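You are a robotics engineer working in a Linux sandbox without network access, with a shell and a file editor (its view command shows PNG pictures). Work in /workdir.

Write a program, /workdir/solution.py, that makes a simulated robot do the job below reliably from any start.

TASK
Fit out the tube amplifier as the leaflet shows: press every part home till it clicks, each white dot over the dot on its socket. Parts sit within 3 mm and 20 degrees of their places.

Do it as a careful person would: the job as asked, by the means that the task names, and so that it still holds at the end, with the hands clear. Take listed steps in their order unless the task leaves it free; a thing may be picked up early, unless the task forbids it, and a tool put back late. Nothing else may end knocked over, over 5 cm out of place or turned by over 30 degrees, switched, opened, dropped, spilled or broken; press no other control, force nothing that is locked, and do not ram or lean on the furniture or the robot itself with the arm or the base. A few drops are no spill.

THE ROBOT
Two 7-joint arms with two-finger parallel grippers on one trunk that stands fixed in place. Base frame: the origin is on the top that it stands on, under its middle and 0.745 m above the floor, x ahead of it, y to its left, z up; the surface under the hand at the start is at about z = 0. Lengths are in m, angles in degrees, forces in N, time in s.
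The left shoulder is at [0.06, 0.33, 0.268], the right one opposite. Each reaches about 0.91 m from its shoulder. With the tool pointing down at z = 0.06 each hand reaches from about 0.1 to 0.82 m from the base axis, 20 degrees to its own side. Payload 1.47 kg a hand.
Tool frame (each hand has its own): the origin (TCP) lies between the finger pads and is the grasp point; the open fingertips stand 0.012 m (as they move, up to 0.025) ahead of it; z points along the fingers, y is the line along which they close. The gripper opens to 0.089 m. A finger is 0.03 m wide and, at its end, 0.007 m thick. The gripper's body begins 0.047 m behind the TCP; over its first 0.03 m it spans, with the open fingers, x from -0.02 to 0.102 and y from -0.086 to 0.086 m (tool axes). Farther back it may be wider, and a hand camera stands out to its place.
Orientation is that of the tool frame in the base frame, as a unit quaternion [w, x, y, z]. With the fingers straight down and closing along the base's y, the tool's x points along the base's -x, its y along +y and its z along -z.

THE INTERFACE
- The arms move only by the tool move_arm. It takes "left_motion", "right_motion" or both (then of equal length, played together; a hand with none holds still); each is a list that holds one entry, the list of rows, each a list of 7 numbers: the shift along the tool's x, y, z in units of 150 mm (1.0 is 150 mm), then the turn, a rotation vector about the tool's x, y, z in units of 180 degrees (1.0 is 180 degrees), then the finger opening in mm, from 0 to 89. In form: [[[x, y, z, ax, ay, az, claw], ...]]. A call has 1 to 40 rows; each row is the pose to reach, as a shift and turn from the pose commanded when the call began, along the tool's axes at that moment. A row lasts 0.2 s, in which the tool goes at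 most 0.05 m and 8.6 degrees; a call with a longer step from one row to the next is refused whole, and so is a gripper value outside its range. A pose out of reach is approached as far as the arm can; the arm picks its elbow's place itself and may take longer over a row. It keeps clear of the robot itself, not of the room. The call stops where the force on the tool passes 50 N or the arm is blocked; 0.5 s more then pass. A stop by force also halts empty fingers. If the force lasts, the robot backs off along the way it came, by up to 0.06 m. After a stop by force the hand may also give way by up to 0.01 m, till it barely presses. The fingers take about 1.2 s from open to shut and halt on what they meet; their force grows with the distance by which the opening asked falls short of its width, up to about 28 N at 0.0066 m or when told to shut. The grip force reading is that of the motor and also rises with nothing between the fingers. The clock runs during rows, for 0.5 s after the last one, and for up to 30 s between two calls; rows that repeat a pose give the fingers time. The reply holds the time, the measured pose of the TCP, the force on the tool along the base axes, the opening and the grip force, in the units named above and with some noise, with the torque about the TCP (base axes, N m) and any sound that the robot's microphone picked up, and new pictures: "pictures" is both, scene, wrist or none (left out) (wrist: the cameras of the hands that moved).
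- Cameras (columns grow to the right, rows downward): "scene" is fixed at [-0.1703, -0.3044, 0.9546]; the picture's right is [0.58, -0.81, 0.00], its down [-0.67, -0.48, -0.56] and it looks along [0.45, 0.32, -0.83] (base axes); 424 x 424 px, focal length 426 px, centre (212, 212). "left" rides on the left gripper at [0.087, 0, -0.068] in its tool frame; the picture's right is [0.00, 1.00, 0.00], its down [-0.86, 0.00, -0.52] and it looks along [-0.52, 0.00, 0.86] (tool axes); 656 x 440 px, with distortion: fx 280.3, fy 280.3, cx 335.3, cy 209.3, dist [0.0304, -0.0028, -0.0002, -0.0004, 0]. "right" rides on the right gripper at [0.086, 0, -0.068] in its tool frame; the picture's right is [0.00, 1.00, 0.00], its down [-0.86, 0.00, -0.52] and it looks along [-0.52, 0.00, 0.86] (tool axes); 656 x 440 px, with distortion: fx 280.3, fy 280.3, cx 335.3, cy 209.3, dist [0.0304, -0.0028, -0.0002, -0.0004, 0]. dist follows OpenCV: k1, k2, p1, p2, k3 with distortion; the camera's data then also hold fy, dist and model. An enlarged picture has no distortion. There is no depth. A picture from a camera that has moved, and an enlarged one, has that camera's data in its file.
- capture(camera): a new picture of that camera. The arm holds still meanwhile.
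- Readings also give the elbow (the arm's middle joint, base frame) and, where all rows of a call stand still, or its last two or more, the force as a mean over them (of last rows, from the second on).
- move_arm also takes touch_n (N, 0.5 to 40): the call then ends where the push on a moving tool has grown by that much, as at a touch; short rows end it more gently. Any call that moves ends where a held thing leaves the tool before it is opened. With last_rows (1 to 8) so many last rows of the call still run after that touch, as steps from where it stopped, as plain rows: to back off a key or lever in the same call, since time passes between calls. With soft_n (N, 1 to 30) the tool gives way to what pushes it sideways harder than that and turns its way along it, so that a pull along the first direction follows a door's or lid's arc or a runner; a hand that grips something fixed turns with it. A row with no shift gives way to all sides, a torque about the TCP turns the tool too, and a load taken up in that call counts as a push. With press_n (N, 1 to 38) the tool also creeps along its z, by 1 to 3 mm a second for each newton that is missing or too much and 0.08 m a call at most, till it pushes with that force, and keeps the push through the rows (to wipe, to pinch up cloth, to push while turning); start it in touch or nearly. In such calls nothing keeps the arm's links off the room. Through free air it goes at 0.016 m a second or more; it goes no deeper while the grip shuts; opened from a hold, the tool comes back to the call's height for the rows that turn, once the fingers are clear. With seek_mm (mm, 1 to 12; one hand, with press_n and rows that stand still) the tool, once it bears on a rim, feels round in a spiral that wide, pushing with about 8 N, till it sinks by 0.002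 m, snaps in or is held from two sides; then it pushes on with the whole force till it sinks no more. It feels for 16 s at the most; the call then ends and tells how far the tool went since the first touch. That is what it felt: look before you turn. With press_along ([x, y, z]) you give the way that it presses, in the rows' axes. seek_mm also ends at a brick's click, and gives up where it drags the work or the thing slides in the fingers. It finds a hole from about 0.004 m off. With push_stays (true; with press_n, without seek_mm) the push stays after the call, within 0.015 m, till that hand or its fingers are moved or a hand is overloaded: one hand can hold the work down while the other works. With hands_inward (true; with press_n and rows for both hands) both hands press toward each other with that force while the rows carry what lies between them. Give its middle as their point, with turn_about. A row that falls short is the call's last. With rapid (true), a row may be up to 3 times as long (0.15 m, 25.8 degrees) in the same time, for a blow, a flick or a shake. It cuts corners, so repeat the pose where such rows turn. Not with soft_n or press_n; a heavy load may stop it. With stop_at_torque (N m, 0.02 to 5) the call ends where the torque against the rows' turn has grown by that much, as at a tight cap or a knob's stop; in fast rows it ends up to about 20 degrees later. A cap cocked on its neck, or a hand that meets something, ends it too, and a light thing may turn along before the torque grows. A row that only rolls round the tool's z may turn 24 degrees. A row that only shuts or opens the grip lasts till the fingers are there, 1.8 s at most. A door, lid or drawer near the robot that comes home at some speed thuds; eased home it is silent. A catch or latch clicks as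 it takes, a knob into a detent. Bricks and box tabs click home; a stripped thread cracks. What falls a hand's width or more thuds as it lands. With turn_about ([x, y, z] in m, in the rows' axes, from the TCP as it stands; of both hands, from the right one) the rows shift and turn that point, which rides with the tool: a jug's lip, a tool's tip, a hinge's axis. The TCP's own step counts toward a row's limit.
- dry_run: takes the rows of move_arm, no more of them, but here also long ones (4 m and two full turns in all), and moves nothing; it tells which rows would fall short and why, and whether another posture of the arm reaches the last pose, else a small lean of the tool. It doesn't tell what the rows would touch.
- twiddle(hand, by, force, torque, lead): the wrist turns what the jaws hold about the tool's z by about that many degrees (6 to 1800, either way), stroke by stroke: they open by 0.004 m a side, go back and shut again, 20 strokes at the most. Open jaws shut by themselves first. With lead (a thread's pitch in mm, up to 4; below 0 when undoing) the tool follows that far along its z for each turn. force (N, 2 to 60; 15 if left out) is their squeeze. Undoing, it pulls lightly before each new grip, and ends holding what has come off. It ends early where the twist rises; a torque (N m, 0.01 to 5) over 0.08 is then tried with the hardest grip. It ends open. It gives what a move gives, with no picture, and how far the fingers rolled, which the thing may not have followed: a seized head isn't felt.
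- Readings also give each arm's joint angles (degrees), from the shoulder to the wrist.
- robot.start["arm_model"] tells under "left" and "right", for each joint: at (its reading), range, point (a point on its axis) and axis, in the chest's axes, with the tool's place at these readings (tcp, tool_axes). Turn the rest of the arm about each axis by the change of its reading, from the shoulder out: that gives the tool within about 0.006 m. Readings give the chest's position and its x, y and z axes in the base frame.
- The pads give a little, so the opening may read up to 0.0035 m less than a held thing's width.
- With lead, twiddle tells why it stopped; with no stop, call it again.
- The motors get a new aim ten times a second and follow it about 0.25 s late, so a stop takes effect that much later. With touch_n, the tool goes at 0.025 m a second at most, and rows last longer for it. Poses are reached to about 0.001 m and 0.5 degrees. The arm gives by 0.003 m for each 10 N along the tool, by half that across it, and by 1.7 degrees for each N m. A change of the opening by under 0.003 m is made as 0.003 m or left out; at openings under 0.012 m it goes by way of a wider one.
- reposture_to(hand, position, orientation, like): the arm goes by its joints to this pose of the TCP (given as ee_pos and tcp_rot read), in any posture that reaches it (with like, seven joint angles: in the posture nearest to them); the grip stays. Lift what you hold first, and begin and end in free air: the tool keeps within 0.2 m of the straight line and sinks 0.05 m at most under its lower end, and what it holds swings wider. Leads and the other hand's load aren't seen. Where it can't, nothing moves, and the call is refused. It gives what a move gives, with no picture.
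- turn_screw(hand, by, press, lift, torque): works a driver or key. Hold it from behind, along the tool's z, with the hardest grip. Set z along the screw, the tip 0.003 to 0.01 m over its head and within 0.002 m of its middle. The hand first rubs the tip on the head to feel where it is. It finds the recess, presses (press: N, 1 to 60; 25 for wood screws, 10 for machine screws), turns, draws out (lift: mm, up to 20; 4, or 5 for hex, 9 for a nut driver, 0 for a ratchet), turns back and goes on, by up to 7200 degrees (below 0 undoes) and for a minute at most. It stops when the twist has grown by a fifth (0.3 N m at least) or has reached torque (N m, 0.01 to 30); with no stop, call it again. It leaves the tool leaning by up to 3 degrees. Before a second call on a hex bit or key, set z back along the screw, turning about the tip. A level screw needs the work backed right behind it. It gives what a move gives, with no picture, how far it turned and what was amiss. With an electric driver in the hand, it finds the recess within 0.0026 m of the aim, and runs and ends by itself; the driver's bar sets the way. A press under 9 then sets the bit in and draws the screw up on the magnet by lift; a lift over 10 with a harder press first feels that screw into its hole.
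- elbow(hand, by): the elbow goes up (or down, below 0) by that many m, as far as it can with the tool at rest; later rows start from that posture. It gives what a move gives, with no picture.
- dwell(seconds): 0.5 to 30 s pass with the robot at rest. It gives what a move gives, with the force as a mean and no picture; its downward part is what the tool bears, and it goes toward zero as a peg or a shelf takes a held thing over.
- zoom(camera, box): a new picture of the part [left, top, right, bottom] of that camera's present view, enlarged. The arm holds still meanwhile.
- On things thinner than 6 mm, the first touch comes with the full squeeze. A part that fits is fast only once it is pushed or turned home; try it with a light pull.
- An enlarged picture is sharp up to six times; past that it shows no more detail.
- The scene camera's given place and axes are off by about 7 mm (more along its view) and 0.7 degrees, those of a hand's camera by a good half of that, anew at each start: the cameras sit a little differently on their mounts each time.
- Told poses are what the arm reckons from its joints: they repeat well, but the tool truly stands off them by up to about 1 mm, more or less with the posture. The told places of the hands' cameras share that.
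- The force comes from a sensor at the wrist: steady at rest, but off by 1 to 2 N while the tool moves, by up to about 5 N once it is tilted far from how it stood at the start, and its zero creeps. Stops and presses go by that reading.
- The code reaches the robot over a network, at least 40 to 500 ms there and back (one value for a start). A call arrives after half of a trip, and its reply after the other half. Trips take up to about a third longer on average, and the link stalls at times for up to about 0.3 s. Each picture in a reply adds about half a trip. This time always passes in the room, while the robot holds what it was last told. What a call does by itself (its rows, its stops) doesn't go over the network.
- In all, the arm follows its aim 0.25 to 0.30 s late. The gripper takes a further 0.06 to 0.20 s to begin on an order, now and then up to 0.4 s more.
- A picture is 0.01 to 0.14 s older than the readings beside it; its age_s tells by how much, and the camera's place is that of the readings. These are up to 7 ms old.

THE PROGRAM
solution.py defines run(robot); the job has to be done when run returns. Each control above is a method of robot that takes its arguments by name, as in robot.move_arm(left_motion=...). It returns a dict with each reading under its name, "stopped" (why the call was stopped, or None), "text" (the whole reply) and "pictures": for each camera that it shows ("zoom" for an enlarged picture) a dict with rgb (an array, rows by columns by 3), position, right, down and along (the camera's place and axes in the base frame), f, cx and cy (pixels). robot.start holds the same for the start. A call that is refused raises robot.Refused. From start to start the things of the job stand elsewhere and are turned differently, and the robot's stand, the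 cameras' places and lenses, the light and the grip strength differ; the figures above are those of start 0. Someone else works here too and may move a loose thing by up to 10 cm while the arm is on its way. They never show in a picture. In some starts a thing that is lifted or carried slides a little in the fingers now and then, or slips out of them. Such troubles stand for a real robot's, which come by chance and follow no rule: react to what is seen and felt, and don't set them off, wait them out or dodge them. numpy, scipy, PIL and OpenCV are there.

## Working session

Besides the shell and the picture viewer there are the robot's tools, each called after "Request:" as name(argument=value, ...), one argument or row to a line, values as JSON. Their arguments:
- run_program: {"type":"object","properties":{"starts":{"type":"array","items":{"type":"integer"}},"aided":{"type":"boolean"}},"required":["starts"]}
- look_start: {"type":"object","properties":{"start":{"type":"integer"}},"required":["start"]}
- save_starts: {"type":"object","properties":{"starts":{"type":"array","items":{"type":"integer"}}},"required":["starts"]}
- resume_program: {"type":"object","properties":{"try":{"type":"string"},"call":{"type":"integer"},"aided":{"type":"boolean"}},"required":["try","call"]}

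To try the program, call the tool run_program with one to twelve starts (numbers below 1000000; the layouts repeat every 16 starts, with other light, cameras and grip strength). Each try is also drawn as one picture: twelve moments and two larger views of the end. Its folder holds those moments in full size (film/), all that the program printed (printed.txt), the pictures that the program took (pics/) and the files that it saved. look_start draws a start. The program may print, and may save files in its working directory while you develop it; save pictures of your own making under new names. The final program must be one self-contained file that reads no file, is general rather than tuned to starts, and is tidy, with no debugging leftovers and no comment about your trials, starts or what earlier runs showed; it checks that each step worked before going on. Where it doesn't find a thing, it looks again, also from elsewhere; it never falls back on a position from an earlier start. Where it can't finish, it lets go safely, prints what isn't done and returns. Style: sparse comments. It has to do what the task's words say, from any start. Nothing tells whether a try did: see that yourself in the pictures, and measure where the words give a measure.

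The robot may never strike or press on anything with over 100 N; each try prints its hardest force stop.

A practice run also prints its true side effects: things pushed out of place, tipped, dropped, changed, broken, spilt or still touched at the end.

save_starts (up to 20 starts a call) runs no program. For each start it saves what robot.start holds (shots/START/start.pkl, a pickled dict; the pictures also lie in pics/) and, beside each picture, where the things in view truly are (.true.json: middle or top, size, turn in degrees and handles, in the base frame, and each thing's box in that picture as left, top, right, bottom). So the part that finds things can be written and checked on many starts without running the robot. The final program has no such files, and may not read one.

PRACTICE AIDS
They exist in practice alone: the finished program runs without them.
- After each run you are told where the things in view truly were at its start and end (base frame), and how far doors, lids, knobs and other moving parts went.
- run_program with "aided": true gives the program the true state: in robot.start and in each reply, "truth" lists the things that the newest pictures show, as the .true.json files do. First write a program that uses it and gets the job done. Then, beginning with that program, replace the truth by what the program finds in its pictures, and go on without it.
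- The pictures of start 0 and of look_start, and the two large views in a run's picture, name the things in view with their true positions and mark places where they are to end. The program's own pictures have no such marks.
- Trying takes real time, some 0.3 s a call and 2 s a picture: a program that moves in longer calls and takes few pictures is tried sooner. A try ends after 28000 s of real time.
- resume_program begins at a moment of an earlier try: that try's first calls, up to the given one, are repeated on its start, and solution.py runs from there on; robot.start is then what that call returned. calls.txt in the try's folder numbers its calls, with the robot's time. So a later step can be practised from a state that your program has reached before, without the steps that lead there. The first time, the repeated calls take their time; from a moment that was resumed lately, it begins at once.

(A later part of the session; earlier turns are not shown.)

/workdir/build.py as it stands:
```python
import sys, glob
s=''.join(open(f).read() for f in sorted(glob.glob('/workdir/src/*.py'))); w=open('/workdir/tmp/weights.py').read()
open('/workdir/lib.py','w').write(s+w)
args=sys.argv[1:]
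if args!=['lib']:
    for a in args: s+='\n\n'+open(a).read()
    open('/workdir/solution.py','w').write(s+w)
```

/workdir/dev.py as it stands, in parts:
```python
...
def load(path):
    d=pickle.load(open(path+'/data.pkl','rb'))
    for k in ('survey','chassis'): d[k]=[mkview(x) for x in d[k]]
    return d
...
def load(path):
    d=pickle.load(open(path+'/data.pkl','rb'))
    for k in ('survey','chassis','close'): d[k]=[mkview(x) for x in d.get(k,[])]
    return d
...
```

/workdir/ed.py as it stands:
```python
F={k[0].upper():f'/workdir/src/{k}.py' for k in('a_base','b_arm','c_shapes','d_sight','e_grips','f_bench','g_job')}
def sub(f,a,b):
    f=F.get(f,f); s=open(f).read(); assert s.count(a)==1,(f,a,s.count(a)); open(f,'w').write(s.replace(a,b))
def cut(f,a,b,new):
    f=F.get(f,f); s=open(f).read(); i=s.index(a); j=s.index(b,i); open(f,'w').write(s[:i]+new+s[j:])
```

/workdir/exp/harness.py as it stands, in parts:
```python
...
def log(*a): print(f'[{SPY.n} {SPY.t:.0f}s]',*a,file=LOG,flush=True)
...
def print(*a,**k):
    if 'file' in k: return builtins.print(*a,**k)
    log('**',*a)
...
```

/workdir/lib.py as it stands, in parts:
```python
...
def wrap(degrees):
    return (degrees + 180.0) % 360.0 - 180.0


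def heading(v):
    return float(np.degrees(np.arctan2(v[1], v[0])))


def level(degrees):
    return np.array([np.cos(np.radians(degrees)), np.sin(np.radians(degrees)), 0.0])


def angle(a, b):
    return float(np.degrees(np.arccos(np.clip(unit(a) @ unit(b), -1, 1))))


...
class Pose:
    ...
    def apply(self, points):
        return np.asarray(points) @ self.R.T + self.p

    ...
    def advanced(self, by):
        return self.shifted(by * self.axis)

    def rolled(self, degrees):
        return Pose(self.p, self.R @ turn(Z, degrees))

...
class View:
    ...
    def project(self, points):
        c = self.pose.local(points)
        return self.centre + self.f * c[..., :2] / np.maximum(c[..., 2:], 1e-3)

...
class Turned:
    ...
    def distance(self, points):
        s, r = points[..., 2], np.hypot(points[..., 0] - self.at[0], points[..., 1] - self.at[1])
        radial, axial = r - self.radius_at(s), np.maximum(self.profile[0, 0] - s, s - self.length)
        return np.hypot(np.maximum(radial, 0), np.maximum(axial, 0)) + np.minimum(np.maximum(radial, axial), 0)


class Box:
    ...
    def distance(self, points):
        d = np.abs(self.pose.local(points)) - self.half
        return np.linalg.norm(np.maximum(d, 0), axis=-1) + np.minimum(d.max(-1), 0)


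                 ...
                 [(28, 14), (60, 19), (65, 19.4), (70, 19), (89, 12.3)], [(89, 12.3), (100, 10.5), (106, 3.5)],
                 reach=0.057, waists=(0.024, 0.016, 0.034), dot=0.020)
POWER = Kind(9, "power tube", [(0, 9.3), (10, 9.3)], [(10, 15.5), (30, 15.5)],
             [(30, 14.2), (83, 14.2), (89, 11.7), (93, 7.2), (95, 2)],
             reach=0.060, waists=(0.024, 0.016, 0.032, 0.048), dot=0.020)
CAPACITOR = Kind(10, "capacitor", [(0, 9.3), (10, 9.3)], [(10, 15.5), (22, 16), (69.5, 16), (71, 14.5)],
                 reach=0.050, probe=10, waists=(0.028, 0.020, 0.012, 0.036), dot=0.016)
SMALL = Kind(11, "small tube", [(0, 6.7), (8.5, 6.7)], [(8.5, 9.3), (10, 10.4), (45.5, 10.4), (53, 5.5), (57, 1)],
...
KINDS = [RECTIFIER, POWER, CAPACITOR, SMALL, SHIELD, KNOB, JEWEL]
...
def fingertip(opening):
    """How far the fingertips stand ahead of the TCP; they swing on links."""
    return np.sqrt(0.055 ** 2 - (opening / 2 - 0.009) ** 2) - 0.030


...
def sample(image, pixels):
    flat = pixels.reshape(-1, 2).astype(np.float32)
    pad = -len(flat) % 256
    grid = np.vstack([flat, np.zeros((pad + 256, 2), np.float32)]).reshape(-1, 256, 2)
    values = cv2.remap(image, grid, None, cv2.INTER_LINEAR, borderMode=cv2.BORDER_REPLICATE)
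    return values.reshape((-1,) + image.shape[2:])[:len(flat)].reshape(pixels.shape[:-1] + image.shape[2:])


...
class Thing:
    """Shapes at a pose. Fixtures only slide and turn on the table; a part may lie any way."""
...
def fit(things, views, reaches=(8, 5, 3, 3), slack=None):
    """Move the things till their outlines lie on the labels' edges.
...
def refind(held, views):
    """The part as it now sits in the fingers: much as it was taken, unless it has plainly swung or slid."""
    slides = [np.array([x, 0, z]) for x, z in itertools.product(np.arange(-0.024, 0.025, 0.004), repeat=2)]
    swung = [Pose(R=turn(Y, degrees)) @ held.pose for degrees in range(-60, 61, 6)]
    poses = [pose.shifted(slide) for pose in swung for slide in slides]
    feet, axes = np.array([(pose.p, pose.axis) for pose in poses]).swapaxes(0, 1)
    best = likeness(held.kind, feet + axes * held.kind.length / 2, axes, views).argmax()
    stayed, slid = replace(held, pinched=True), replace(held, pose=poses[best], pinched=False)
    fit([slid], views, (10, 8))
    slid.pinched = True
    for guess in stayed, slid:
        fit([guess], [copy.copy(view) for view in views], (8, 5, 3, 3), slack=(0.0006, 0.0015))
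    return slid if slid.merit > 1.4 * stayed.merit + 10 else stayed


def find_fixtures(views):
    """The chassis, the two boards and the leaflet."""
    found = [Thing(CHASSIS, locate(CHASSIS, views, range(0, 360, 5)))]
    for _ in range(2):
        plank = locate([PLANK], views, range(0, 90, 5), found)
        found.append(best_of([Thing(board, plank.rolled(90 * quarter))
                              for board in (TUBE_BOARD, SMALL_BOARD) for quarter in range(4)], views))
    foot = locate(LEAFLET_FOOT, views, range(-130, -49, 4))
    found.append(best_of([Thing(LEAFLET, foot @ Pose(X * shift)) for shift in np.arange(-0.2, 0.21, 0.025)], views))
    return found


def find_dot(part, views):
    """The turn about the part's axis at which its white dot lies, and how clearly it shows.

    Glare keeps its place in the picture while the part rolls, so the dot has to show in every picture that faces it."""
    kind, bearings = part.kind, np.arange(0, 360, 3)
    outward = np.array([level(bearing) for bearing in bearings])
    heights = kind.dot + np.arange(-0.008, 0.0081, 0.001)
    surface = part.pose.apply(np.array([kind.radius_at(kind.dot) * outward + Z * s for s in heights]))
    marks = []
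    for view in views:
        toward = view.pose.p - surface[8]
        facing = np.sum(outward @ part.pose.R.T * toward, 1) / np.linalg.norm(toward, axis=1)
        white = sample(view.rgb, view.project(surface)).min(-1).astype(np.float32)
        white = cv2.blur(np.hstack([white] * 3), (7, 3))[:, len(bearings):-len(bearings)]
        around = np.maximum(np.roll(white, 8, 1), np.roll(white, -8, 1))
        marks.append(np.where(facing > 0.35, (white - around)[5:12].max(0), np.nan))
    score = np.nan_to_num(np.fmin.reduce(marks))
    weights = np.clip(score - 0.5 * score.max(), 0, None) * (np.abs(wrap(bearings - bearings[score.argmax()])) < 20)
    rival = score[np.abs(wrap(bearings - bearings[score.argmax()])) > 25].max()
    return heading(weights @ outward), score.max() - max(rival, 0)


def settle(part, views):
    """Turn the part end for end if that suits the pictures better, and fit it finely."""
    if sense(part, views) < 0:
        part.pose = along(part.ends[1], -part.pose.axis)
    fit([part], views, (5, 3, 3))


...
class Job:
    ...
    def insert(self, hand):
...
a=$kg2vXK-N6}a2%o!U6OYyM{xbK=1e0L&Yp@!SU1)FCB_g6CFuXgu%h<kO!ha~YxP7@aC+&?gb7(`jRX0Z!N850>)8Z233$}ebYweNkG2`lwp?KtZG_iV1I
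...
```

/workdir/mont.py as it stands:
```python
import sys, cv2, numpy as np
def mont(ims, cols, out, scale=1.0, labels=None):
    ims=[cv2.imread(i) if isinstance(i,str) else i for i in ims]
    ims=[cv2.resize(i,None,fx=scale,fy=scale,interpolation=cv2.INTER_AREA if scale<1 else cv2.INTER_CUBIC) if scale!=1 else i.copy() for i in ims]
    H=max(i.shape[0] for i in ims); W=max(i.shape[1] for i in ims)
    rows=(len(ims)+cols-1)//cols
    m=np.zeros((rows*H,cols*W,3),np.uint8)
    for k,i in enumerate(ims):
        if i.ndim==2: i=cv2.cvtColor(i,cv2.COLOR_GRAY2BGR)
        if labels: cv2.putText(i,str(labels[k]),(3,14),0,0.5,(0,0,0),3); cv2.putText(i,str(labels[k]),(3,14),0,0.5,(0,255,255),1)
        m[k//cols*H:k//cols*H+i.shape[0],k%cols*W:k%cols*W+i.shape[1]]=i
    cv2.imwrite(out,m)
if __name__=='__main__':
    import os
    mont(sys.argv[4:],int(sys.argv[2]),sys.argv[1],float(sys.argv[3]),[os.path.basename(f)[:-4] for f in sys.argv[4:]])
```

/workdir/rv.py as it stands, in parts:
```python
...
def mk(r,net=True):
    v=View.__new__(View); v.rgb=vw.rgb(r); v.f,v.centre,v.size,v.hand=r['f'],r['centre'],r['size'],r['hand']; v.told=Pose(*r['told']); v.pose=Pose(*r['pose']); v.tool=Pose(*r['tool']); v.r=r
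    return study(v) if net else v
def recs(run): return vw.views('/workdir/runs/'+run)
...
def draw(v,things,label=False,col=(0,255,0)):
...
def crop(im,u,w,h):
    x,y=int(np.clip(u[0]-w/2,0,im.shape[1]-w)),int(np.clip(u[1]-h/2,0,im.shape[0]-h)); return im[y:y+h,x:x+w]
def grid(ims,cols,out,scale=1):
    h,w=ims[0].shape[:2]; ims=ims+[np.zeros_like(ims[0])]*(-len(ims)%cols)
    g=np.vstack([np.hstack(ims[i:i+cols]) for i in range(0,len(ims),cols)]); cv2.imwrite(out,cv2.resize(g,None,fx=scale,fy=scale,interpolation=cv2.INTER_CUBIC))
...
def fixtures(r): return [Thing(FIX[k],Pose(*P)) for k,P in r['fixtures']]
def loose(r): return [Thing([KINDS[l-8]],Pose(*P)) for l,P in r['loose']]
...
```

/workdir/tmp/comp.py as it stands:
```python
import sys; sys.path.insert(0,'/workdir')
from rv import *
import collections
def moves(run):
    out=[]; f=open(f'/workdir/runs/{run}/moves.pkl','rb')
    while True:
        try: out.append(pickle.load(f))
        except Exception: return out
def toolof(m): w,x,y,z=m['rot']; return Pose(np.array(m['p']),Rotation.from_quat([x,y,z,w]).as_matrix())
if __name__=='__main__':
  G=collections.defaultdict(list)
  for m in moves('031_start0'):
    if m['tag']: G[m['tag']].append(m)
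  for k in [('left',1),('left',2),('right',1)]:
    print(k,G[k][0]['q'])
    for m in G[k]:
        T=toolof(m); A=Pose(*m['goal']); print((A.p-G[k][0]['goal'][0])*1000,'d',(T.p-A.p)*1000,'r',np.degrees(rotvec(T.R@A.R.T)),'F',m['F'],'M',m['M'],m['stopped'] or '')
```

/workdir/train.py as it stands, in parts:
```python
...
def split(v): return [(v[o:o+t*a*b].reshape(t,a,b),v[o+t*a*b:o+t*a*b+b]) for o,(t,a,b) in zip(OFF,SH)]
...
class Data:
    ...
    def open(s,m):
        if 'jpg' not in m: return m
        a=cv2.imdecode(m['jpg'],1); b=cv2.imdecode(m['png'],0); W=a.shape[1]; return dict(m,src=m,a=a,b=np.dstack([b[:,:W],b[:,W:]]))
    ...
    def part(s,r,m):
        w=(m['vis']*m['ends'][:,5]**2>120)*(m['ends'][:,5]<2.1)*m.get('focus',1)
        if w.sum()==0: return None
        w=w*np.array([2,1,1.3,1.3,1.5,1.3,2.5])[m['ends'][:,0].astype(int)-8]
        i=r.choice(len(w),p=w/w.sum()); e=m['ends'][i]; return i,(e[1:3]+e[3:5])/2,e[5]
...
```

View /workdir/tmp/o.png

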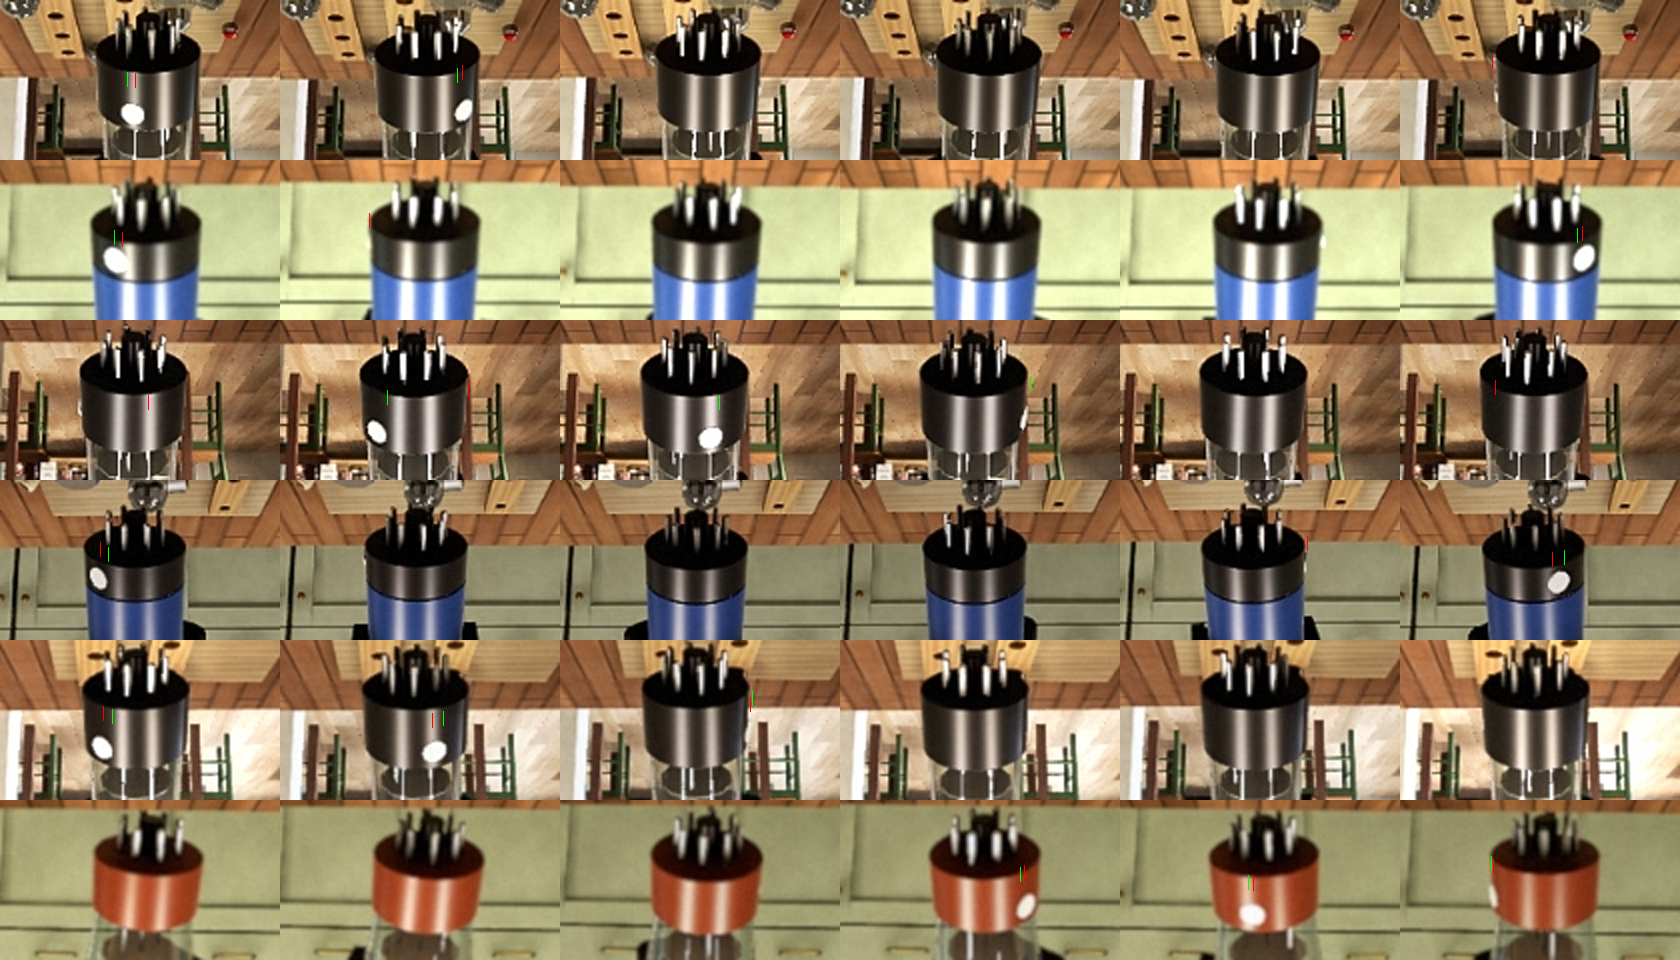

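```bash
cd /workdir; export OMP_NUM_THREADS=1; cat > tmp/dot2.py <<'E'
import sys; sys.path.insert(0,'/workdir')
from rv import *
D=pickle.load(open('/workdir/tmp/dots.pkl','rb'))
for d in D:
    kind=KINDS[d['kind']-8]; part=Thing([kind],Pose(*d['pose']),pinched=True); views=[mk(r) for r in d['views']]
    t=fit([part],views,(8,5,3,3),slack=(0.0006,0.0015)); d['trim']=list(t.values())[0].p
    d['fit']=(part.pose.p,part.pose.R); d['poses']=[(v.pose.p,v.pose.R) for v in views]
pickle.dump(D,open('/workdir/tmp/dots.pkl','wb'))
ims=[]
for k in (8,9,10):
    acc=np.zeros((50,120,3)); n=np.zeros((1,120,1))
    for d in D:
        if d['kind']!=k: continue
        P=Pose(*d['fit']).rolled(d['err']); out=np.array([level(b) for b in np.arange(-180,180,3)]); S=P.apply(np.array([.0155*out+Z*s for s in np.arange(50)*.0008]))
        for r,p in zip(d['views'],d['poses']):
            v=mk(r,False); v.pose=Pose(*p); tw=v.pose.p-S[25]; f=np.sum(out@P.R.T*tw,1)/np.linalg.norm(tw,axis=1)>.6
            acc+=sample(v.rgb,v.project(S))*f[None,:,None]; n+=f[None,:,None]
    m=acc/n; w=np.clip(m.min(-1)[:,50:71]-130,0,None); w[:12]=0; w[38:]=0; print(k,'height',(w.sum(1)@np.arange(50))/w.sum()*.8,'bearing',(w.sum(0)@np.arange(-10,11))/w.sum()*3,'dia',2*np.sqrt((w>0).sum()/np.pi)*.8); ims.append(m[::-1,:,::-1].astype(np.uint8))
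grid(ims,3,'/workdir/tmp/o.png',3)
print(np.array([d['trim'] for d in D])[::8]*1000)
E
python3 tmp/dot2.py
```

```text
8 height 21.666810329018038 bearing 0.8491653187556751 dia 7.498417052652165
9 height 23.13705658461709 bearing 0.03957746726073612 dia 7.552557951061037
10 height 15.430948957000854 bearing -0.375732963679597 dia 7.552557951061037
[[-1.  -0.   0. ]
 [-0.8  0.3 -0.5]
 [ 1.3  0.7 -1.3]
 [ 0.1  0.1 -0.2]
 [-0.2  0.4 -0.6]
 [-0.3  0.2 -0.3]
 [ 1.5  1.4 -2.4]
 [ 1.2  1.  -1.8]
 [-0.  -0.4  0.7]
 [-0.3  1.2 -2. ]
 [ 1.8  1.2 -1.8]
 [-0.   0.3 -0.5]
 [ 0.1  0.3 -0.5]]
```

View /workdir/tmp/o.png

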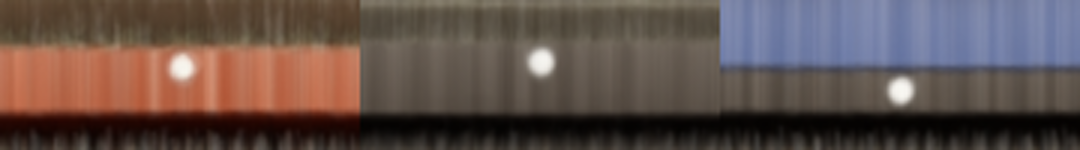

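```bash
cd /workdir; export OMP_NUM_THREADS=1; cat > tmp/e14.py <<'E'
import sys; sys.path.insert(0,'/workdir')
from ed import *
cut('D','def find_dot(','def settle(','''def find_dot(part, views):
    """The turn about the part's axis at which its white dot lies, and how clearly it shows.

    Glare comes in stripes and keeps its place while the part rolls; the dot is round and shows whenever it faces us."""
    bearings, marks = np.arange(0, 360, 3), []
    outward = np.array([level(bearing) for bearing in bearings])
    band = part.pose.apply(np.array([0.0155 * outward + Z * (part.kind.dot + 0.0008 * row) for row in range(-15, 16)]))
    for view in views:
        toward = view.pose.p - band[15]
        facing = np.sum(outward @ part.pose.R.T * toward, 1) / np.linalg.norm(toward, axis=1)
        white = cv2.blur(np.tile(sample(view.rgb, view.project(band)).min(-1), 3).astype(np.float32), (5, 5))
        around = [np.roll(white, step, (0, 1)) / 2 + np.roll(white, np.negative(step), (0, 1)) / 2
                  for step in ((7, 0), (5, 5), (0, 7), (-5, 5))]
        mark = (white - np.max(around, 0))[9:22, len(bearings):-len(bearings)].max(0)
        marks.append(np.where(facing > 0.4, mark, np.nan))
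    score = np.nan_to_num(np.fmin.reduce(marks))
    off = np.abs(wrap(bearings - bearings[score.argmax()]))
    weights = np.clip(score - 0.4 * score.max(), 0, None) * (off < 20)
    return heading(weights @ outward), score.max() - max(score[off > 25].max(), 0)


''')
sub('D','''    """The part as it now sits in the fingers: much as it was taken, unless it has plainly swung or slid."""''','''    """The part as it now sits in the fingers: much as it was taken, unless it has plainly swung or slid.

    The views are trued up on it."""''')
cut('D','    for guess in stayed, slid:','def find_fixtures','''    for guess in stayed, slid:
        fit([guess], [copy.copy(view) for view in views], (8, 5, 3), slack=(0.0006, 0.0015))
    found = slid if slid.merit > 1.4 * stayed.merit + 10 else stayed
    fit([found], views, (5, 3, 3), slack=(0.0006, 0.0015))
    return found


''')
sub('C','0.034), dot=0.020)','0.034), dot=0.0217)'); sub('C','0.048), dot=0.020)','0.048), dot=0.023)'); sub('C','dot=0.016)','dot=0.0155)')
E
python3 tmp/e14.py; python3 build.py lib; cat > tmp/dot3.py <<'E'
import sys; sys.path.insert(0,'/workdir')
from rv import *
D=pickle.load(open('/workdir/tmp/dots.pkl','rb')); out=[]
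for d in D:
    kind=KINDS[d['kind']-8]; part=Thing([kind],Pose(*d['fit'])); views=[mk(r,False) for r in d['views']]
    for v,p in zip(views,d['poses']): v.pose=Pose(*p)
    b,c=find_dot(part,views); out.append((wrap(b-d['err']),c))
    if abs(out[-1][0])>4 or c<45: print(d['run'],d['n'],kind.name,np.array(out[-1]))
o=np.array(out); print(o[:,0].mean(),o[:,0].std(),np.percentile(o[:,1],[0,5,25,50]))
E
python3 tmp/dot3.py
```

```text
034_start128 67 rectifier tube [ 0.1 38.7]
034_start128 379 capacitor [ 1.  18.1]
034_start128 456 capacitor [ -5.2 110.9]
034_start129 417 power tube [ 4.9 72.8]
034_start130 327 power tube [ 4.4 82.8]
034_start130 626 capacitor [  6.1 124.6]
034_start134 174 power tube [  6.7 101.2]
034_start135 453 power tube [-4.9 79.2]
034_start136 450 capacitor [ 4.9 88.7]
034_start137 208 power tube [ -5. 106.]
034_start139 83 rectifier tube [ 5.9 28.7]
034_start139 135 power tube [12.7 76.1]
034_start143 68 rectifier tube [  5.5 119.3]
034_start143 204 power tube [ 4.5 79.7]
0.40514988642105737 2.6956127144216535 [18.1 58.8 79.5 96.3]
```

```bash
cd /workdir; export OMP_NUM_THREADS=1; cat > tmp/dotv.py <<'E'
import sys; sys.path.insert(0,'/workdir')
from rv import *
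D=pickle.load(open('/workdir/tmp/dots.pkl','rb')); ims=[]
for d in [d for d in D if (d['run'][-3:],d['n']) in (('128',379),('139',83),('139',135),('134',174))]:
    kind=KINDS[d['kind']-8]; P=Pose(*d['fit'])
    for r,p in zip(d['views'],d['poses']):
        v=mk(r,False); v.pose=Pose(*p); im=draw(v,[Thing([kind],P)]); c=v.project(P.apply(Z*kind.dot))
        s=2; x,y=int(c[0]-60),int(c[1]-40); cr=cv2.resize(im[y:y+90,x:x+120],None,fx=s,fy=s,interpolation=cv2.INTER_CUBIC)
        p=P.apply(.0155*level(d['err'])+Z*kind.dot)
        if (P.R@level(d['err']))@(v.pose.p-p)>0: u=(v.project(p)-[x,y]+.5)*s-.5; cv2.circle(cr,(int(u[0]),int(u[1])),2,(0,0,255),-1)
        ims.append(cr)
    print(d['run'],d['n'],d['err'],d['trim']*1000,P.p*1000)
grid(ims,6,'/workdir/tmp/o.png')
E
python3 tmp/dotv.py
```

```text
034_start128 379 3.49639683132483 [-0.8 -0.9  1.6] [-0.9  1.3 75.8]
034_start134 174 -12.914595731584768 [ 1.5  0.2 -0.4] [ 1.6 -0.  84.7]
034_start139 83 -12.065202609808239 [ 1.6 -0.1  0.1] [ 0.   1.4 79.7]
034_start139 135 -25.128211398588746 [ 1.7 -0.2  0.3] [ 2.4  0.6 85.4]
```

View /workdir/tmp/o.png

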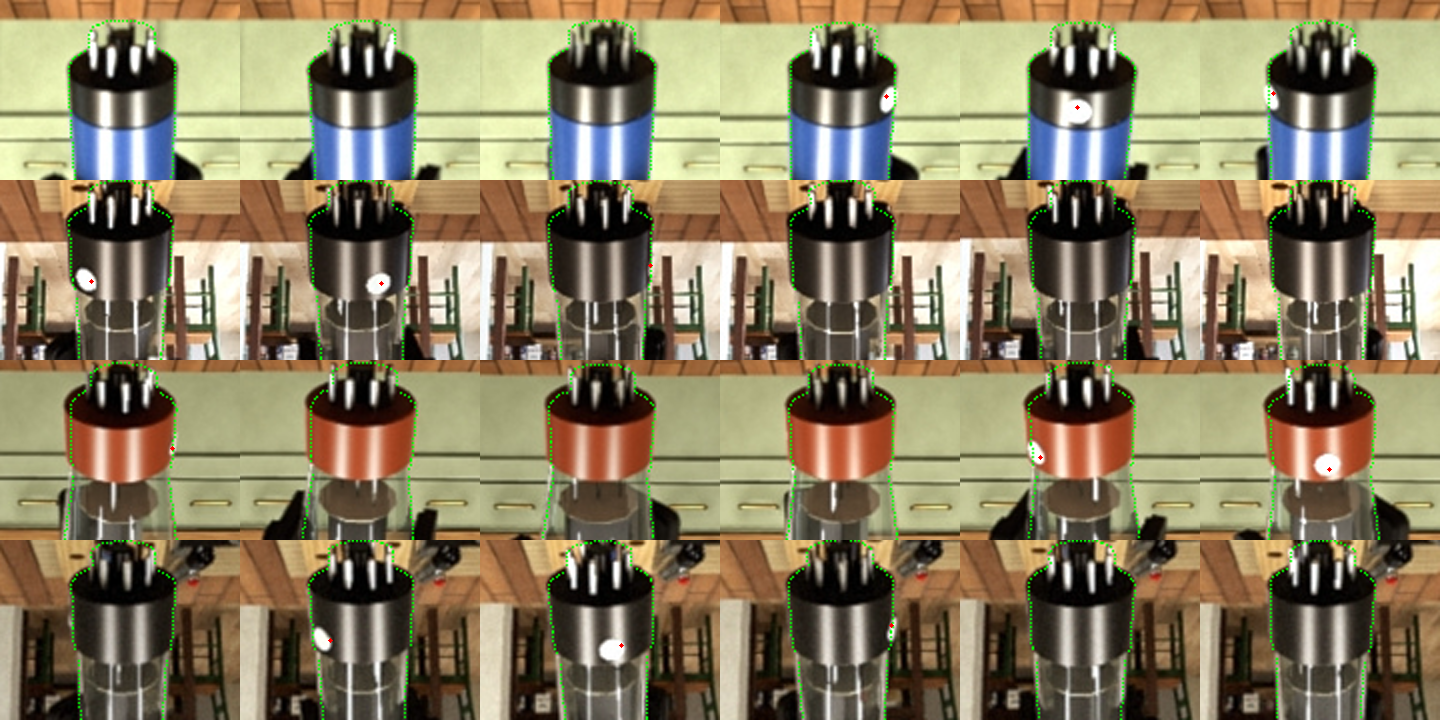

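```bash
cd /workdir; for s in 134 132 135; do echo == $s; grep -B14 'does not go into' runs/034_start$s/log.txt | grep -E 'does not go|pushed|home true' | cut -c1-170 | head -4;  grep -A4 ' seat ' runs/034_start$s/log.txt | grep -B1 -A3 -E 'hover' | awk '/ seat /{s=$0} /hover/{h=$0; n=0} /bear/{n++; if(n==3){print s; print h; print p; print $0}; p=$0}' | cut -c1-170 | head -12; done; sed -n '/hover/,/does not go/p' runs/034_start134/log.txt | grep -B22 -m1 'does not go' | cut -c1-150
```

```text
== 134
[271 365s]     pushed power tube FAIL clicks 0 F [-1.7 -1.5  0. ] off base [-0.1  2.1] tool [ 0.2 -2. ] z 10.1
[271 365s]     home true-est [-1.9  0.7  6.5] tilt 1 0 yaw -100.0 -91
[271 365s] ** Setback: the power tube does not go into its socket
[305 410s]     pushed power tube FAIL clicks 0 F [-1.3 -4.3  0.7] off base [0.1 2.3] tool [ 0.5 -2.2] z 11.2
[1220 1698s]     seat right (0.055, -0.082) try 1 tool x 169 chassis -91 lean 0.2
[1220 1698s]     hover true-est [  0.8  53.4 -30.9] tilt 0 0 yaw -58.0 139
[1229 1707s]     bear 60.2:2 60.2:4 60.2:10/3
[1234 1711s]     bear 60.0:0 58.7:-0 58.6:5/2
== 132
[337 502s]     pushed power tube FAIL clicks 0 F [0.5 2.4 0.2] off base [-0.  -1.4] tool [ 0.  -1.4] z 11.4
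[337 502s]     home true-est [-1.3 -0.9  5.5] tilt 1 0 yaw -174.0 -174
[337 502s] ** Setback: the power tube does not go into its socket
[376 558s]     pushed power tube FAIL clicks 0 F [-2.8  1.5  0.4] off base [ 1.3 -1.7] tool [-0.9 -2.1] z 10.3
[1315 2034s]     seat left (-0.055, -0.04) try 1 tool x -114 chassis -174 lean 0.6
[1315 2034s]     hover true-est [-0.5  0.5 -2. ] tilt 1 0 yaw 171.0 -114
[1323 2045s]     bear 57.2:1 57.2:5
[1327 2049s]     bear 58.0:1 57.6:5/2
[1574 2431s]     seat left (-0.055, -0.082) try 1 tool x 121 chassis -174 lean 0.0
[1574 2431s]     hover true-est [ 0.5 -1.1  3.6] tilt 88 0 yaw -173.0 -164
[1582 2440s]     bear 59.8:1 59.7:6/2
[1586 2443s]     bear 59.7:1 59.7:5/3
[1767 2677s]     seat right (0, -0.082) try 1 tool x 56 chassis -174 lean 0.2
[1767 2677s]     hover true-est [-0.3  1.1  3.3] tilt 87 0 yaw 153.0 26
[1777 2688s]     bear 59.7:1 59.7:4/2 59.7:6
[1782 2692s]     bear 59.5:1 59.5:4/2 59.5:5
== 135
[160 296s]     pushed power tube FAIL clicks 0 F [ 3.  -1.4  0.6] off base [-1.2  1.5] tool [1.9 0.3] z 11.0
[160 296s]     home true-est [-0.3  1.4  5.5] tilt 1 0 yaw -90.0 -89
[160 296s] ** Setback: the power tube does not go into its socket
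[211 374s]     pushed power tube FAIL clicks 0 F [-0.3 -0.2  0.1] off base [1.  1.8] tool [0.9 1.9] z 11.1
[185 339s]     seat right (-0.108, 0.008) try 1 tool x 129 chassis -89 lean 0.4
[185 339s]     hover true-est [-0.  -0.1 -3.2] tilt 0 0 yaw -97.0 -90
[200 359s]     bear 56.2:2~1.4 53.5:-0/3~2.1 50.7:-0/2~1.6 50.2:3~1.8 50.1:5~1.8
[210 372s]     bear 56.4:2 52.9:0 51.7:0 50.3:2 50.2:6/2
[206 274s] fetch power tube
[214 286s]     recheck [(np.float64(0.89), 142, np.float64(2.2)), (np.float64(0.88), 56, np.float64(1.8)), (np.float64(0.86), 404, np.float64(0.8))]
[214 286s] take left [555. 288.  15.] 
[221 298s]     grip left waist cost 0.4 lean 7 w 31.0 open 47 F [-0.5 -0.5  0.1]
[221 298s]     before true-est [ 0.1 -1.   0.9] tilt 91 92 yaw -15.0 168
[222 299s]     width 32.4 force [-0.2 -0.6  0.5]
[223 301s] pass_over left
[229 312s]     refind [ 0.4  0.  -0.1  0.4 -0.3 -0.7] 0.44 69
[231 316s]     grip right crown cost 0.0 lean 45 w 28.4 open 44 F [0.3 0.  0.1]
[231 316s]     before true-est [-1.   0.6  0.4] tilt 45 45 yaw -120.0 -170
[232 317s]     width 29.3 force [0.2 1.4 1.2]
[248 338s]     refind [-0.  -0.1 -2.7  0.8  0.3 -2.7] 0.7 332
[248 338s]     dot 74 66
[248 338s]     held foot [-0.  -0.1 82.1] tilt [0.3 0.2] 0.7
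[248 338s]     held true-est [-0.2  1.5 -2.5] tilt 46 45 yaw 24.0 50
[248 338s] insert right
[254 348s]     recheck [(np.float64(0.96), 763, np.float64(4.0))]
[257 351s]     seat right (0.056, 0.008) try 1 tool x 8 chassis -91 lean 0.4
[257 351s]     hover true-est [-1.  -0.7 -3.3] tilt 1 0 yaw -100.0 -91
[264 358s]     bear 54.5:-1 52.7:-0/2 51.3:0 51.1:3 51.0:6
[271 365s]     pushed power tube FAIL clicks 0 F [-1.7 -1.5  0. ] off base [-0.1  2.1] tool [ 0.2 -2. ] z 10.1
[271 365s]     home true-est [-1.9  0.7  6.5] tilt 1 0 yaw -100.0 -91
[271 365s] ** Setback: the power tube does not go into its socket
```

```bash
cd /workdir; grep -B7 'capacitor meets' runs/034_start132/log.txt | cut -c1-150 | grep -E 'held|hover|pushed|refind' | head -12; echo; grep -n -B3 'fingers met' runs/034_start135/log.txt | grep -E 'take|met' | cut -c1-110 | head -26; echo; grep -E 'shield|take|hover|refind|survey|found|set_down|grip' runs/034_start128/log.txt | sed -n '/fetch shield/,$p' | cut -c1-130 | head -64
```

```text
[669 1002s]     held true-est [-0.1  1.4 -1.3] tilt 45 44 yaw -132.0 -113
[682 1023s]     hover true-est [-0.9  0.7 -2.1] tilt 1 0 yaw -175.0 -174
[684 1027s]     pushed capacitor FAIL clicks 0 F [0.2 0.5 0.3] off base [ 0.4 -0. ] tool [-0.8  0. ] z 17.9
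[702 1057s]     held foot [ 1.  -0.6 73. ] tilt [-1.2  0.6] 0.79
[702 1057s]     held true-est [-0.5  2.1 -1.2] tilt 44 44 yaw -153.0 -139
[712 1073s]     hover true-est [-0.9  0.4 -2.9] tilt 0 0 yaw -171.0 -174
[714 1076s]     pushed capacitor FAIL clicks 0 F [-0.1  0.6  0.1] off base [ 0.3 -0.9] tool [-0.6 -0.7] z 18.1
[732 1105s]     held foot [ 0.8 -0.4 74.5] tilt [-1.1  0.5] 0.82
[732 1105s]     held true-est [-0.3  2.2 -2.1] tilt 44 44 yaw -135.0 -116
[742 1121s]     hover true-est [ 0.7  0.3 -6.5] tilt 1 0 yaw -174.0 -174
[744 1124s]     pushed capacitor FAIL clicks 0 F [0.  0.8 0.5] off base [-0.   0.3] tool [-0.4  0.5] z 22.4

192-[579 1025s] take right [268. 177.  28.] 
193:[586 1040s] ** Setback: the fingers met something beside the capacitor
196-[595 1061s] take left [266. 177.  28.] 
197:[600 1073s] ** Setback: the fingers met something beside the capacitor
279-[829 1525s] take right [ 383. -121.   11.] 
280:[836 1540s] ** Setback: the fingers met something beside the small tube
283-[847 1564s] take left [ 382. -120.   12.] 
284:[855 1582s] ** Setback: the fingers met something beside the small tube
286-[865 1607s] take right [ 383. -121.   11.] 
287:[870 1621s] ** Setback: the fingers met something beside the small tube
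290-[881 1648s] take left [ 382. -119.   11.] 
291:[887 1664s] ** Setback: the fingers met something beside the small tube
300-[922 1738s] take right [ 404. -100.   12.] 
301:[927 1751s] ** Setback: the fingers met something beside the small tube
303-[938 1775s] take left [ 403. -100.   13.] 
304:[944 1788s] ** Setback: the fingers met something beside the small tube
306-[954 1806s] take left [403. -99.  13.] 
307:[960 1819s] ** Setback: the fingers met something beside the small tube
310-[970 1840s] take right [ 404. -100.   12.] 
311:[977 1857s] ** Setback: the fingers met something beside the small tube
314-[988 1882s] take left [403. -99.  13.] 
315:[994 1898s] ** Setback: the fingers met something beside the small tube
318-[1004 1920s] take right [ 404. -100.   12.] 
319:[1009 1935s] ** Setback: the fingers met something beside the small tube

[670 1105s] fetch shield
[680 1124s] take right [331. -49.  24.] 
[686 1139s]     grip right waist cost 0.2 lean 2 w 28.0 open 44 F [ 0.2 -0.5  0.1]
[694 1154s]     refind [-1.4  0.  -1.  -1.2 -0.1  3.4] 0.49 48
[696 1158s]     grip left crown cost 0.0 lean 45 w 28.0 open 44 F [-0.4  0.9  0. ]
[707 1176s]     refind [-1.6 -0.4  0.6 -0.1  0.   0.6] 0.42 69
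[707 1176s] ** Setback: the shield does not show clearly in the fingers
[716 1190s]     refind [ 1.2  0.4  0.9 -0.1 -0.   0.9] 0.61 93
[725 1206s]     hover true-est [-0.   0.5  1.5] tilt 179 0 yaw -29.0 47
[727 1210s]     pushed shield FAIL clicks 0 F [-0.2  0.9 -0.3] off base [-0.1  0.3] tool [-1.  -0.6] z 65.0
[727 1210s] ** Setback: the shield meets something over its socket
[736 1224s]     refind [-0.1  0.1 -1.5  0.  -0.  -1.5] 0.54 75
[745 1240s]     hover true-est [ 0.1 -0.1 -0.3] tilt 179 0 yaw -139.0 -63
[747 1244s]     pushed shield FAIL clicks 0 F [-0.1  0.9 -0.5] off base [-0.1  0.1] tool [-1.3 -0.4] z 66.4
[747 1244s] ** Setback: the shield meets something over its socket
[756 1258s]     refind [ 0.4  0.2 -1.3 -0.  -0.  -1.3] 0.61 83
[765 1274s]     hover true-est [ 0.1 -0.2 -1.8] tilt 179 0 yaw -129.0 -53
[767 1278s]     pushed shield FAIL clicks 0 F [-0.3  0.7 -0.4] off base [0.3 0.2] tool [-1.7 -1.1] z 68.2
[767 1278s] ** Setback: the shield meets something over its socket
[776 1293s]     refind [-0.9 -0.6  1.  -0.3  0.1  0.9] 0.53 86
[785 1311s]     hover true-est [ 0.2 -0.8 -0.4] tilt 179 0 yaw -129.0 -53
[787 1315s]     pushed shield FAIL clicks 0 F [-0.5  0.9 -0.5] off base [0.1 0.4] tool [-1.1 -0.4] z 66.5
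[787 1315s] ** Setback: the shield meets something over its socket
[796 1329s]     refind [ 0.3 -0.1 -0.5 -0.1  0.1 -0.5] 0.52 85
[805 1347s]     hover true-est [ 0.  -0.4 -2. ] tilt 179 0 yaw -139.0 -63
[807 1351s]     pushed shield FAIL clicks 0 F [-0.5  0.8 -0.7] off base [ 0.5 -0.4] tool [-0.7 -0.1] z 67.5
[807 1351s] ** Setback: the shield meets something over its socket
[807 1351s] set_down left
[814 1364s] fetch shield
[820 1373s] ** Setback: the shield is not where it was
[820 1373s] fetch shield
[826 1383s] take left [ 465. -131.   27.] 
[832 1396s]     grip left waist cost 1.0 lean 17 w 28.0 open 44 F [-0.4  0.8 -0.2]
[840 1412s]     refind [ 0.1 -0.   0.1 -0.4  0.2  2.7] 0.68 73
[840 1412s] ** Setback: the shield sits askew in the fingers
[840 1412s] set_down left
[847 1428s] fetch shield
[857 1449s] take right [ 571. -268.   15.] 
[863 1460s]     grip right waist cost 0.2 lean 0 w 28.0 open 44 F [ 0.  -0.4 -0.1]
[871 1475s]     refind [ 0.2  0.1 -0.1  0.2 -0.1 -0. ] 0.68 48
[873 1481s]     grip left crown cost 0.0 lean 45 w 28.0 open 44 F [-0.5  0.5  0.1]
[884 1498s]     refind [-0.9  0.2  0.  -0.1 -0.1  0. ] 0.51 63
[893 1515s]     hover true-est [-0.7 -0.4  1.3] tilt 1 0 yaw 135.0 -134
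[905 1531s]     pushed shield None clicks 0 F [-0.3  0.1  0.7] off base [ 0.4 -0.2] tool [-0.2 -0.5] z -0.1
[907 1535s] fetch shield
[915 1548s] take right [ 312. -139.   25.] 
[921 1560s]     grip right waist cost 0.2 lean 0 w 28.0 open 44 F [ 0.1 -0.5  0.2]
[929 1573s]     refind [ 0.5  0.2 -0.   0.5  0.1  0.5] 0.65 56
[931 1578s]     grip left crown cost 0.0 lean 45 w 28.0 open 44 F [-0.6  0.1  0. ]
[942 1595s]     refind [ 0.6 -0.  -0.1  0.3 -0.1 -0.1] 0.55 70
[951 1613s]     hover true-est [-0.1 -0.7  0.9] tilt 0 0 yaw 179.0 -53
[971 1637s]     pushed shield None clicks 0 F [-0.8 -0.3  0.1] off base [ 0.  -0.9] tool [0.7 0.5] z 0.1
[973 1641s] fetch shield
[973 1641s] ** Setback: no loose shield is in sight
[974 1643s] survey
[991 1664s]    REFUSED reposture_to it found no way there; nothing moved [0.1647219164911229, 0.5219442054911793, 0.21790191338048
[992 1666s]    REFUSED reposture_to it found no way there; nothing moved [0.1647219164911229, 0.5219442054911793, 0.24630628205776
[1050 1755s]     found [0, 0, 0, 0, 0, 3, 1] fix [(0, np.float64(0.85)), (2, np.float64(0.96)), (1, np.float64(0.94)), (3, np.floa
[1050 1755s] fetch shield
[1050 1755s] ** Setback: no loose shield is in sight
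[1050 1755s] survey
[1122 1864s]     found [0, 0, 0, 0, 0, 4, 1] fix [(0, np.float64(0.87)), (2, np.float64(0.97)), (1, np.float64(0.94)), (3, np.floa
[1122 1864s] fetch shield
[1122 1864s] ** Setback: no loose shield is in sight
```

```bash
cd /workdir; export OMP_NUM_THREADS=1; cat > tmp/met.py <<'E'
import sys; sys.path.insert(0,'/workdir'); sys.path.insert(0,'/workdir/tmp')
from rv import *
from comp import moves,toolof
import glob
ims=[]
for d in sorted(glob.glob('/workdir/runs/'+sys.argv[1])):
    run=d.split('/')[-1]; L=[(int(l[1:].split()[0]),l.split('the ')[-1].strip()) for l in open(d+'/log.txt') if 'fingers met' in l]
    if not L: continue
    M=moves(run); R=list(recs(run))
    for n,name in L:
        r=[r for r in R if r['n']<n][-1]; ms=[m for m in M if r['n']<m['n']<=n]; m=ms[0] if ms[0]['stopped'] else ms[1]; T=toolof(m); G=Pose(*m['goal']); 
        if m is ms[0]: G=G.advanced(.008)
        tips=T.apply([[x,s*(m['w']/2+y),fingertip(m['w'])] for x in(-.015,.015) for s in(-1,1) for y in (0,.007)])
        fx=fixtures(r); dist=[round(1000*f.distance(tips).min(),1) for f in fx]
        print(run[-3:],n,name,m['hand'][0],'short %.1f'%(1000*np.linalg.norm(T.p-G.p)),'lean',round(angle(T.axis,-Z)),'w',round(m['w']*1000),'tipz %.1f'%(1000*tips[:,2].min()),'fix',np.array(dist),'F',m['F'],len(ms))
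        if (run[-3:],n) in [tuple((a.split(':')[0],int(a.split(':')[1]))) for a in sys.argv[2:]]:
            v=mk(r,False); im=draw(v,fx+loose(r))
            for u in v.project(tips): cv2.circle(im,(int(u[0]),int(u[1])),2,(0,0,255),-1)
            ims.append(crop(im,v.project(tips.mean(0)),300,240))
if ims: grid(ims,3,'/workdir/tmp/o.png',1.6)
E
python3 tmp/met.py '034_*' 135:586 135:836 135:855 135:927 135:944 135:977
```

```text
130 1019 shield l short 23.4 lean 17 w 38 tipz 36.4 fix [ 22.2  26.4 355.4 196.8] F [0.1, -0.7, 0.1] 1
132 1153 small tube l short 3.4 lean 38 w 26 tipz -0.5 fix [  1.8  62.8 237.4 107.3] F [-1.9, 1.1, 3.3] 3
132 1170 small tube r short 4.8 lean 26 w 19 tipz 6.4 fix [  4.5  63.5 239.2 111.2] F [-0.1, 0.3, 2.2] 3
132 1212 small tube l short 15.3 lean 8 w 37 tipz 18.2 fix [ 25.2  27.9 259.   90.7] F [-2.5, 0.7, 2.5] 1
135 586 capacitor r short 5.4 lean 17 w 48 tipz 18.3 fix [  8.  320.1   2.2 178.9] F [0.4, 1.6, -1.4] 3Traceback (most recent call last):
  File "/workdir/tmp/met.py", line 17, in <module>
    v=mk(r,False); im=draw(v,fx+loose(r))
                      ~~~~^^^^^^^^^^^^^^^
  File "/workdir/rv.py", line 22, in draw
    for u in v.project(t.pose.apply(pts)): im[int(round(u[1])),int(round(u[0]))]=col
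                                           ~~^^^^^^^^^^^^^^^^^^^^^^^^^^^^^^^^^^^
IndexError: index 656 is out of bounds for axis 1 with size 656
```

View /workdir/tmp/o.png

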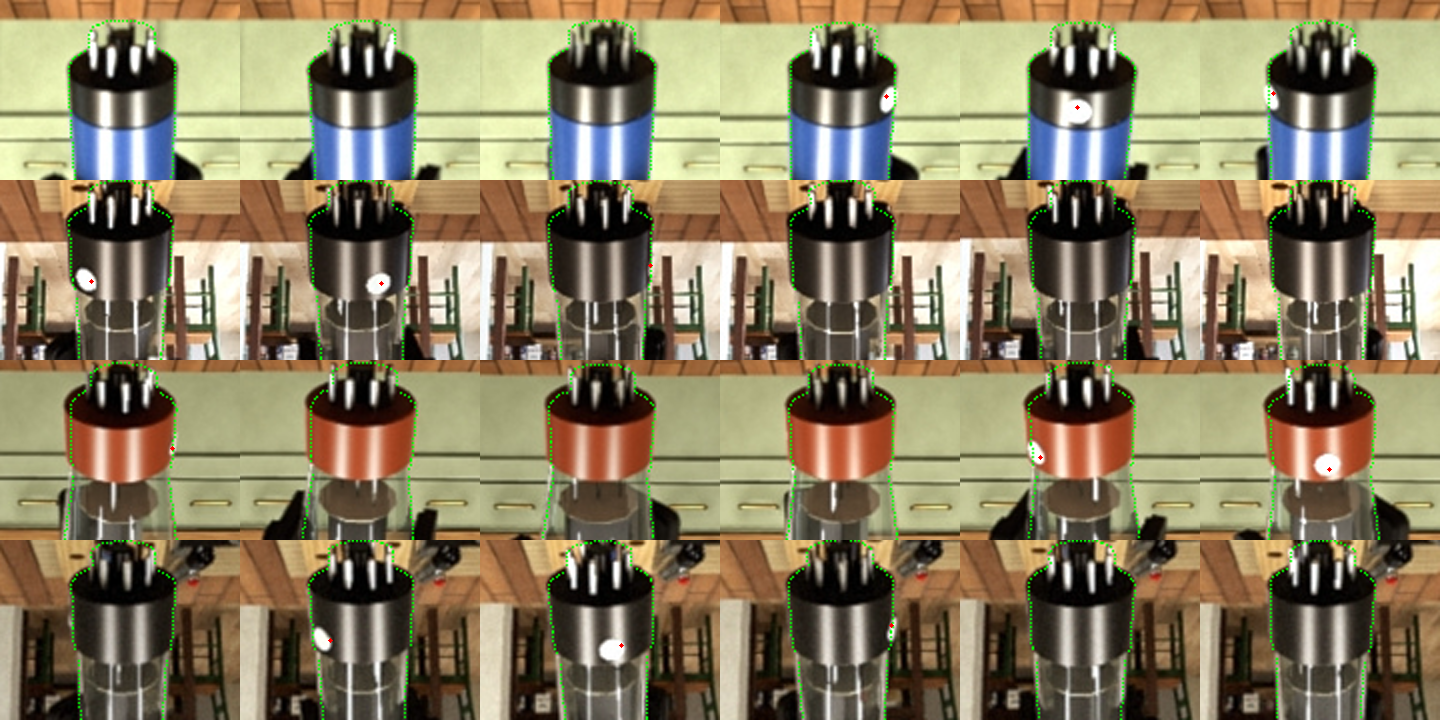

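```bash
cd /workdir; export OMP_NUM_THREADS=1; sed -i 's/for u in v.project(t.pose.apply(pts)): im\[int(round(u\[1\])),int(round(u\[0\]))\]=col/for u in np.clip(v.project(t.pose.apply(pts)),0,v.size-1): im[int(round(u[1])),int(round(u[0]))]=col/' rv.py; python3 tmp/met.py '034_*' 135:586 135:836 135:855 135:927 135:944 135:977 | tail -n +5 && cp tmp/o.png tmp/o2.png
```

```text
135 586 capacitor r short 5.4 lean 17 w 48 tipz 18.3 fix [  8.  320.1   2.2 178.9] F [0.4, 1.6, -1.4] 3
135 600 capacitor l short 14.1 lean 16 w 48 tipz 25.5 fix [  9.5 323.1   4.  182.8] F [0.0, 1.4, -0.4] 1
135 836 small tube r short 5.9 lean 15 w 37 tipz 6.6 fix [ 17.4  50.9 258.6  43.4] F [1.0, -0.4, 0.5] 3
135 855 small tube l short 7.4 lean 15 w 37 tipz 7.2 fix [ 17.9  52.4 258.9  44.3] F [0.1, -0.4, -0.1] 3
135 870 small tube r short 21.6 lean 7 w 26 tipz 24.6 fix [ 24.2  58.9 254.6  54. ] F [0.8, -0.3, 0.8] 1
135 887 small tube l short 24.2 lean 8 w 26 tipz 24.6 fix [ 23.8  60.5 253.6  55.3] F [1.3, -0.1, 0.9] 1
135 927 small tube r short 9.6 lean 5 w 37 tipz 12.7 fix [ 38.8  71.5 240.2  25.8] F [1.2, 0.2, 0.3] 1
135 944 small tube l short 13.2 lean 16 w 37 tipz 15.2 fix [ 38.7  76.  238.   27.6] F [0.9, -0.2, -1.5] 1
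135 960 small tube l short 23.0 lean 8 w 37 tipz 27.3 fix [ 36.7  71.6 242.4  35. ] F [0.2, -0.6, 1.1] 1
135 977 small tube r short 4.5 lean 15 w 37 tipz 5.8 fix [ 38.5  72.  240.3  24.4] F [0.2, 0.0, 0.0] 3
135 994 small tube l short 23.8 lean 21 w 37 tipz 28.3 fix [ 36.5  74.  243.2  35.6] F [-0.1, -0.6, 0.9] 1
135 1009 small tube r short 25.6 lean 9 w 37 tipz 26.8 fix [ 38.4  76.6 239.5  33.6] F [1.4, 0.1, 0.4] 1
136 689 small tube l short 6.4 lean 16 w 31 tipz 7.0 fix [  5.7  22.5 268.9 147.2] F [-0.1, -0.5, -0.3] 3
136 1097 knob r short 8.4 lean 30 w 40 tipz 19.0 fix [130.    9.  393.6 219.5] F [-0.1, -0.8, -0.3] 2
137 1082 knob r short 31.5 lean 0 w 40 tipz 35.4 fix [ 11.3  25.9 304.4 260.5] F [-1.4, -1.7, 0.4] 1
139 674 small tube r short 12.2 lean 15 w 37 tipz 26.4 fix [245.5  15.6 517.5 132.9] F [-1.0, 1.1, 0.9] 1
139 690 small tube l short 16.9 lean 15 w 30 tipz 28.9 fix [249.9  16.8 520.9 136.2] F [-1.1, -0.2, -0.5] 1
139 707 small tube r short 4.0 lean 12 w 36 tipz 20.8 fix [247.8   4.9 521.1 135.3] F [-0.7, 0.8, 1.1] 3
139 723 small tube l short 18.5 lean 15 w 37 tipz 30.6 fix [247.6  20.6 519.8 137.4] F [-1.2, 0.0, -0.7] 1
140 252 power tube l short 17.5 lean 11 w 47 tipz 34.4 fix [  4.6 309.8  24.4 205.1] F [-0.9, 0.4, 1.0] 1
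143 1169 knob r short 41.1 lean 26 w 40 tipz 39.1 fix [ 50.7  29.1 365.7 270.2] F [0.0, -0.9, 1.8] 1
143 1185 knob r short 50.2 lean 31 w 34 tipz 44.2 fix [ 50.7  34.2 364.1 270.5] F [0.3, 0.1, 1.6] 1
```

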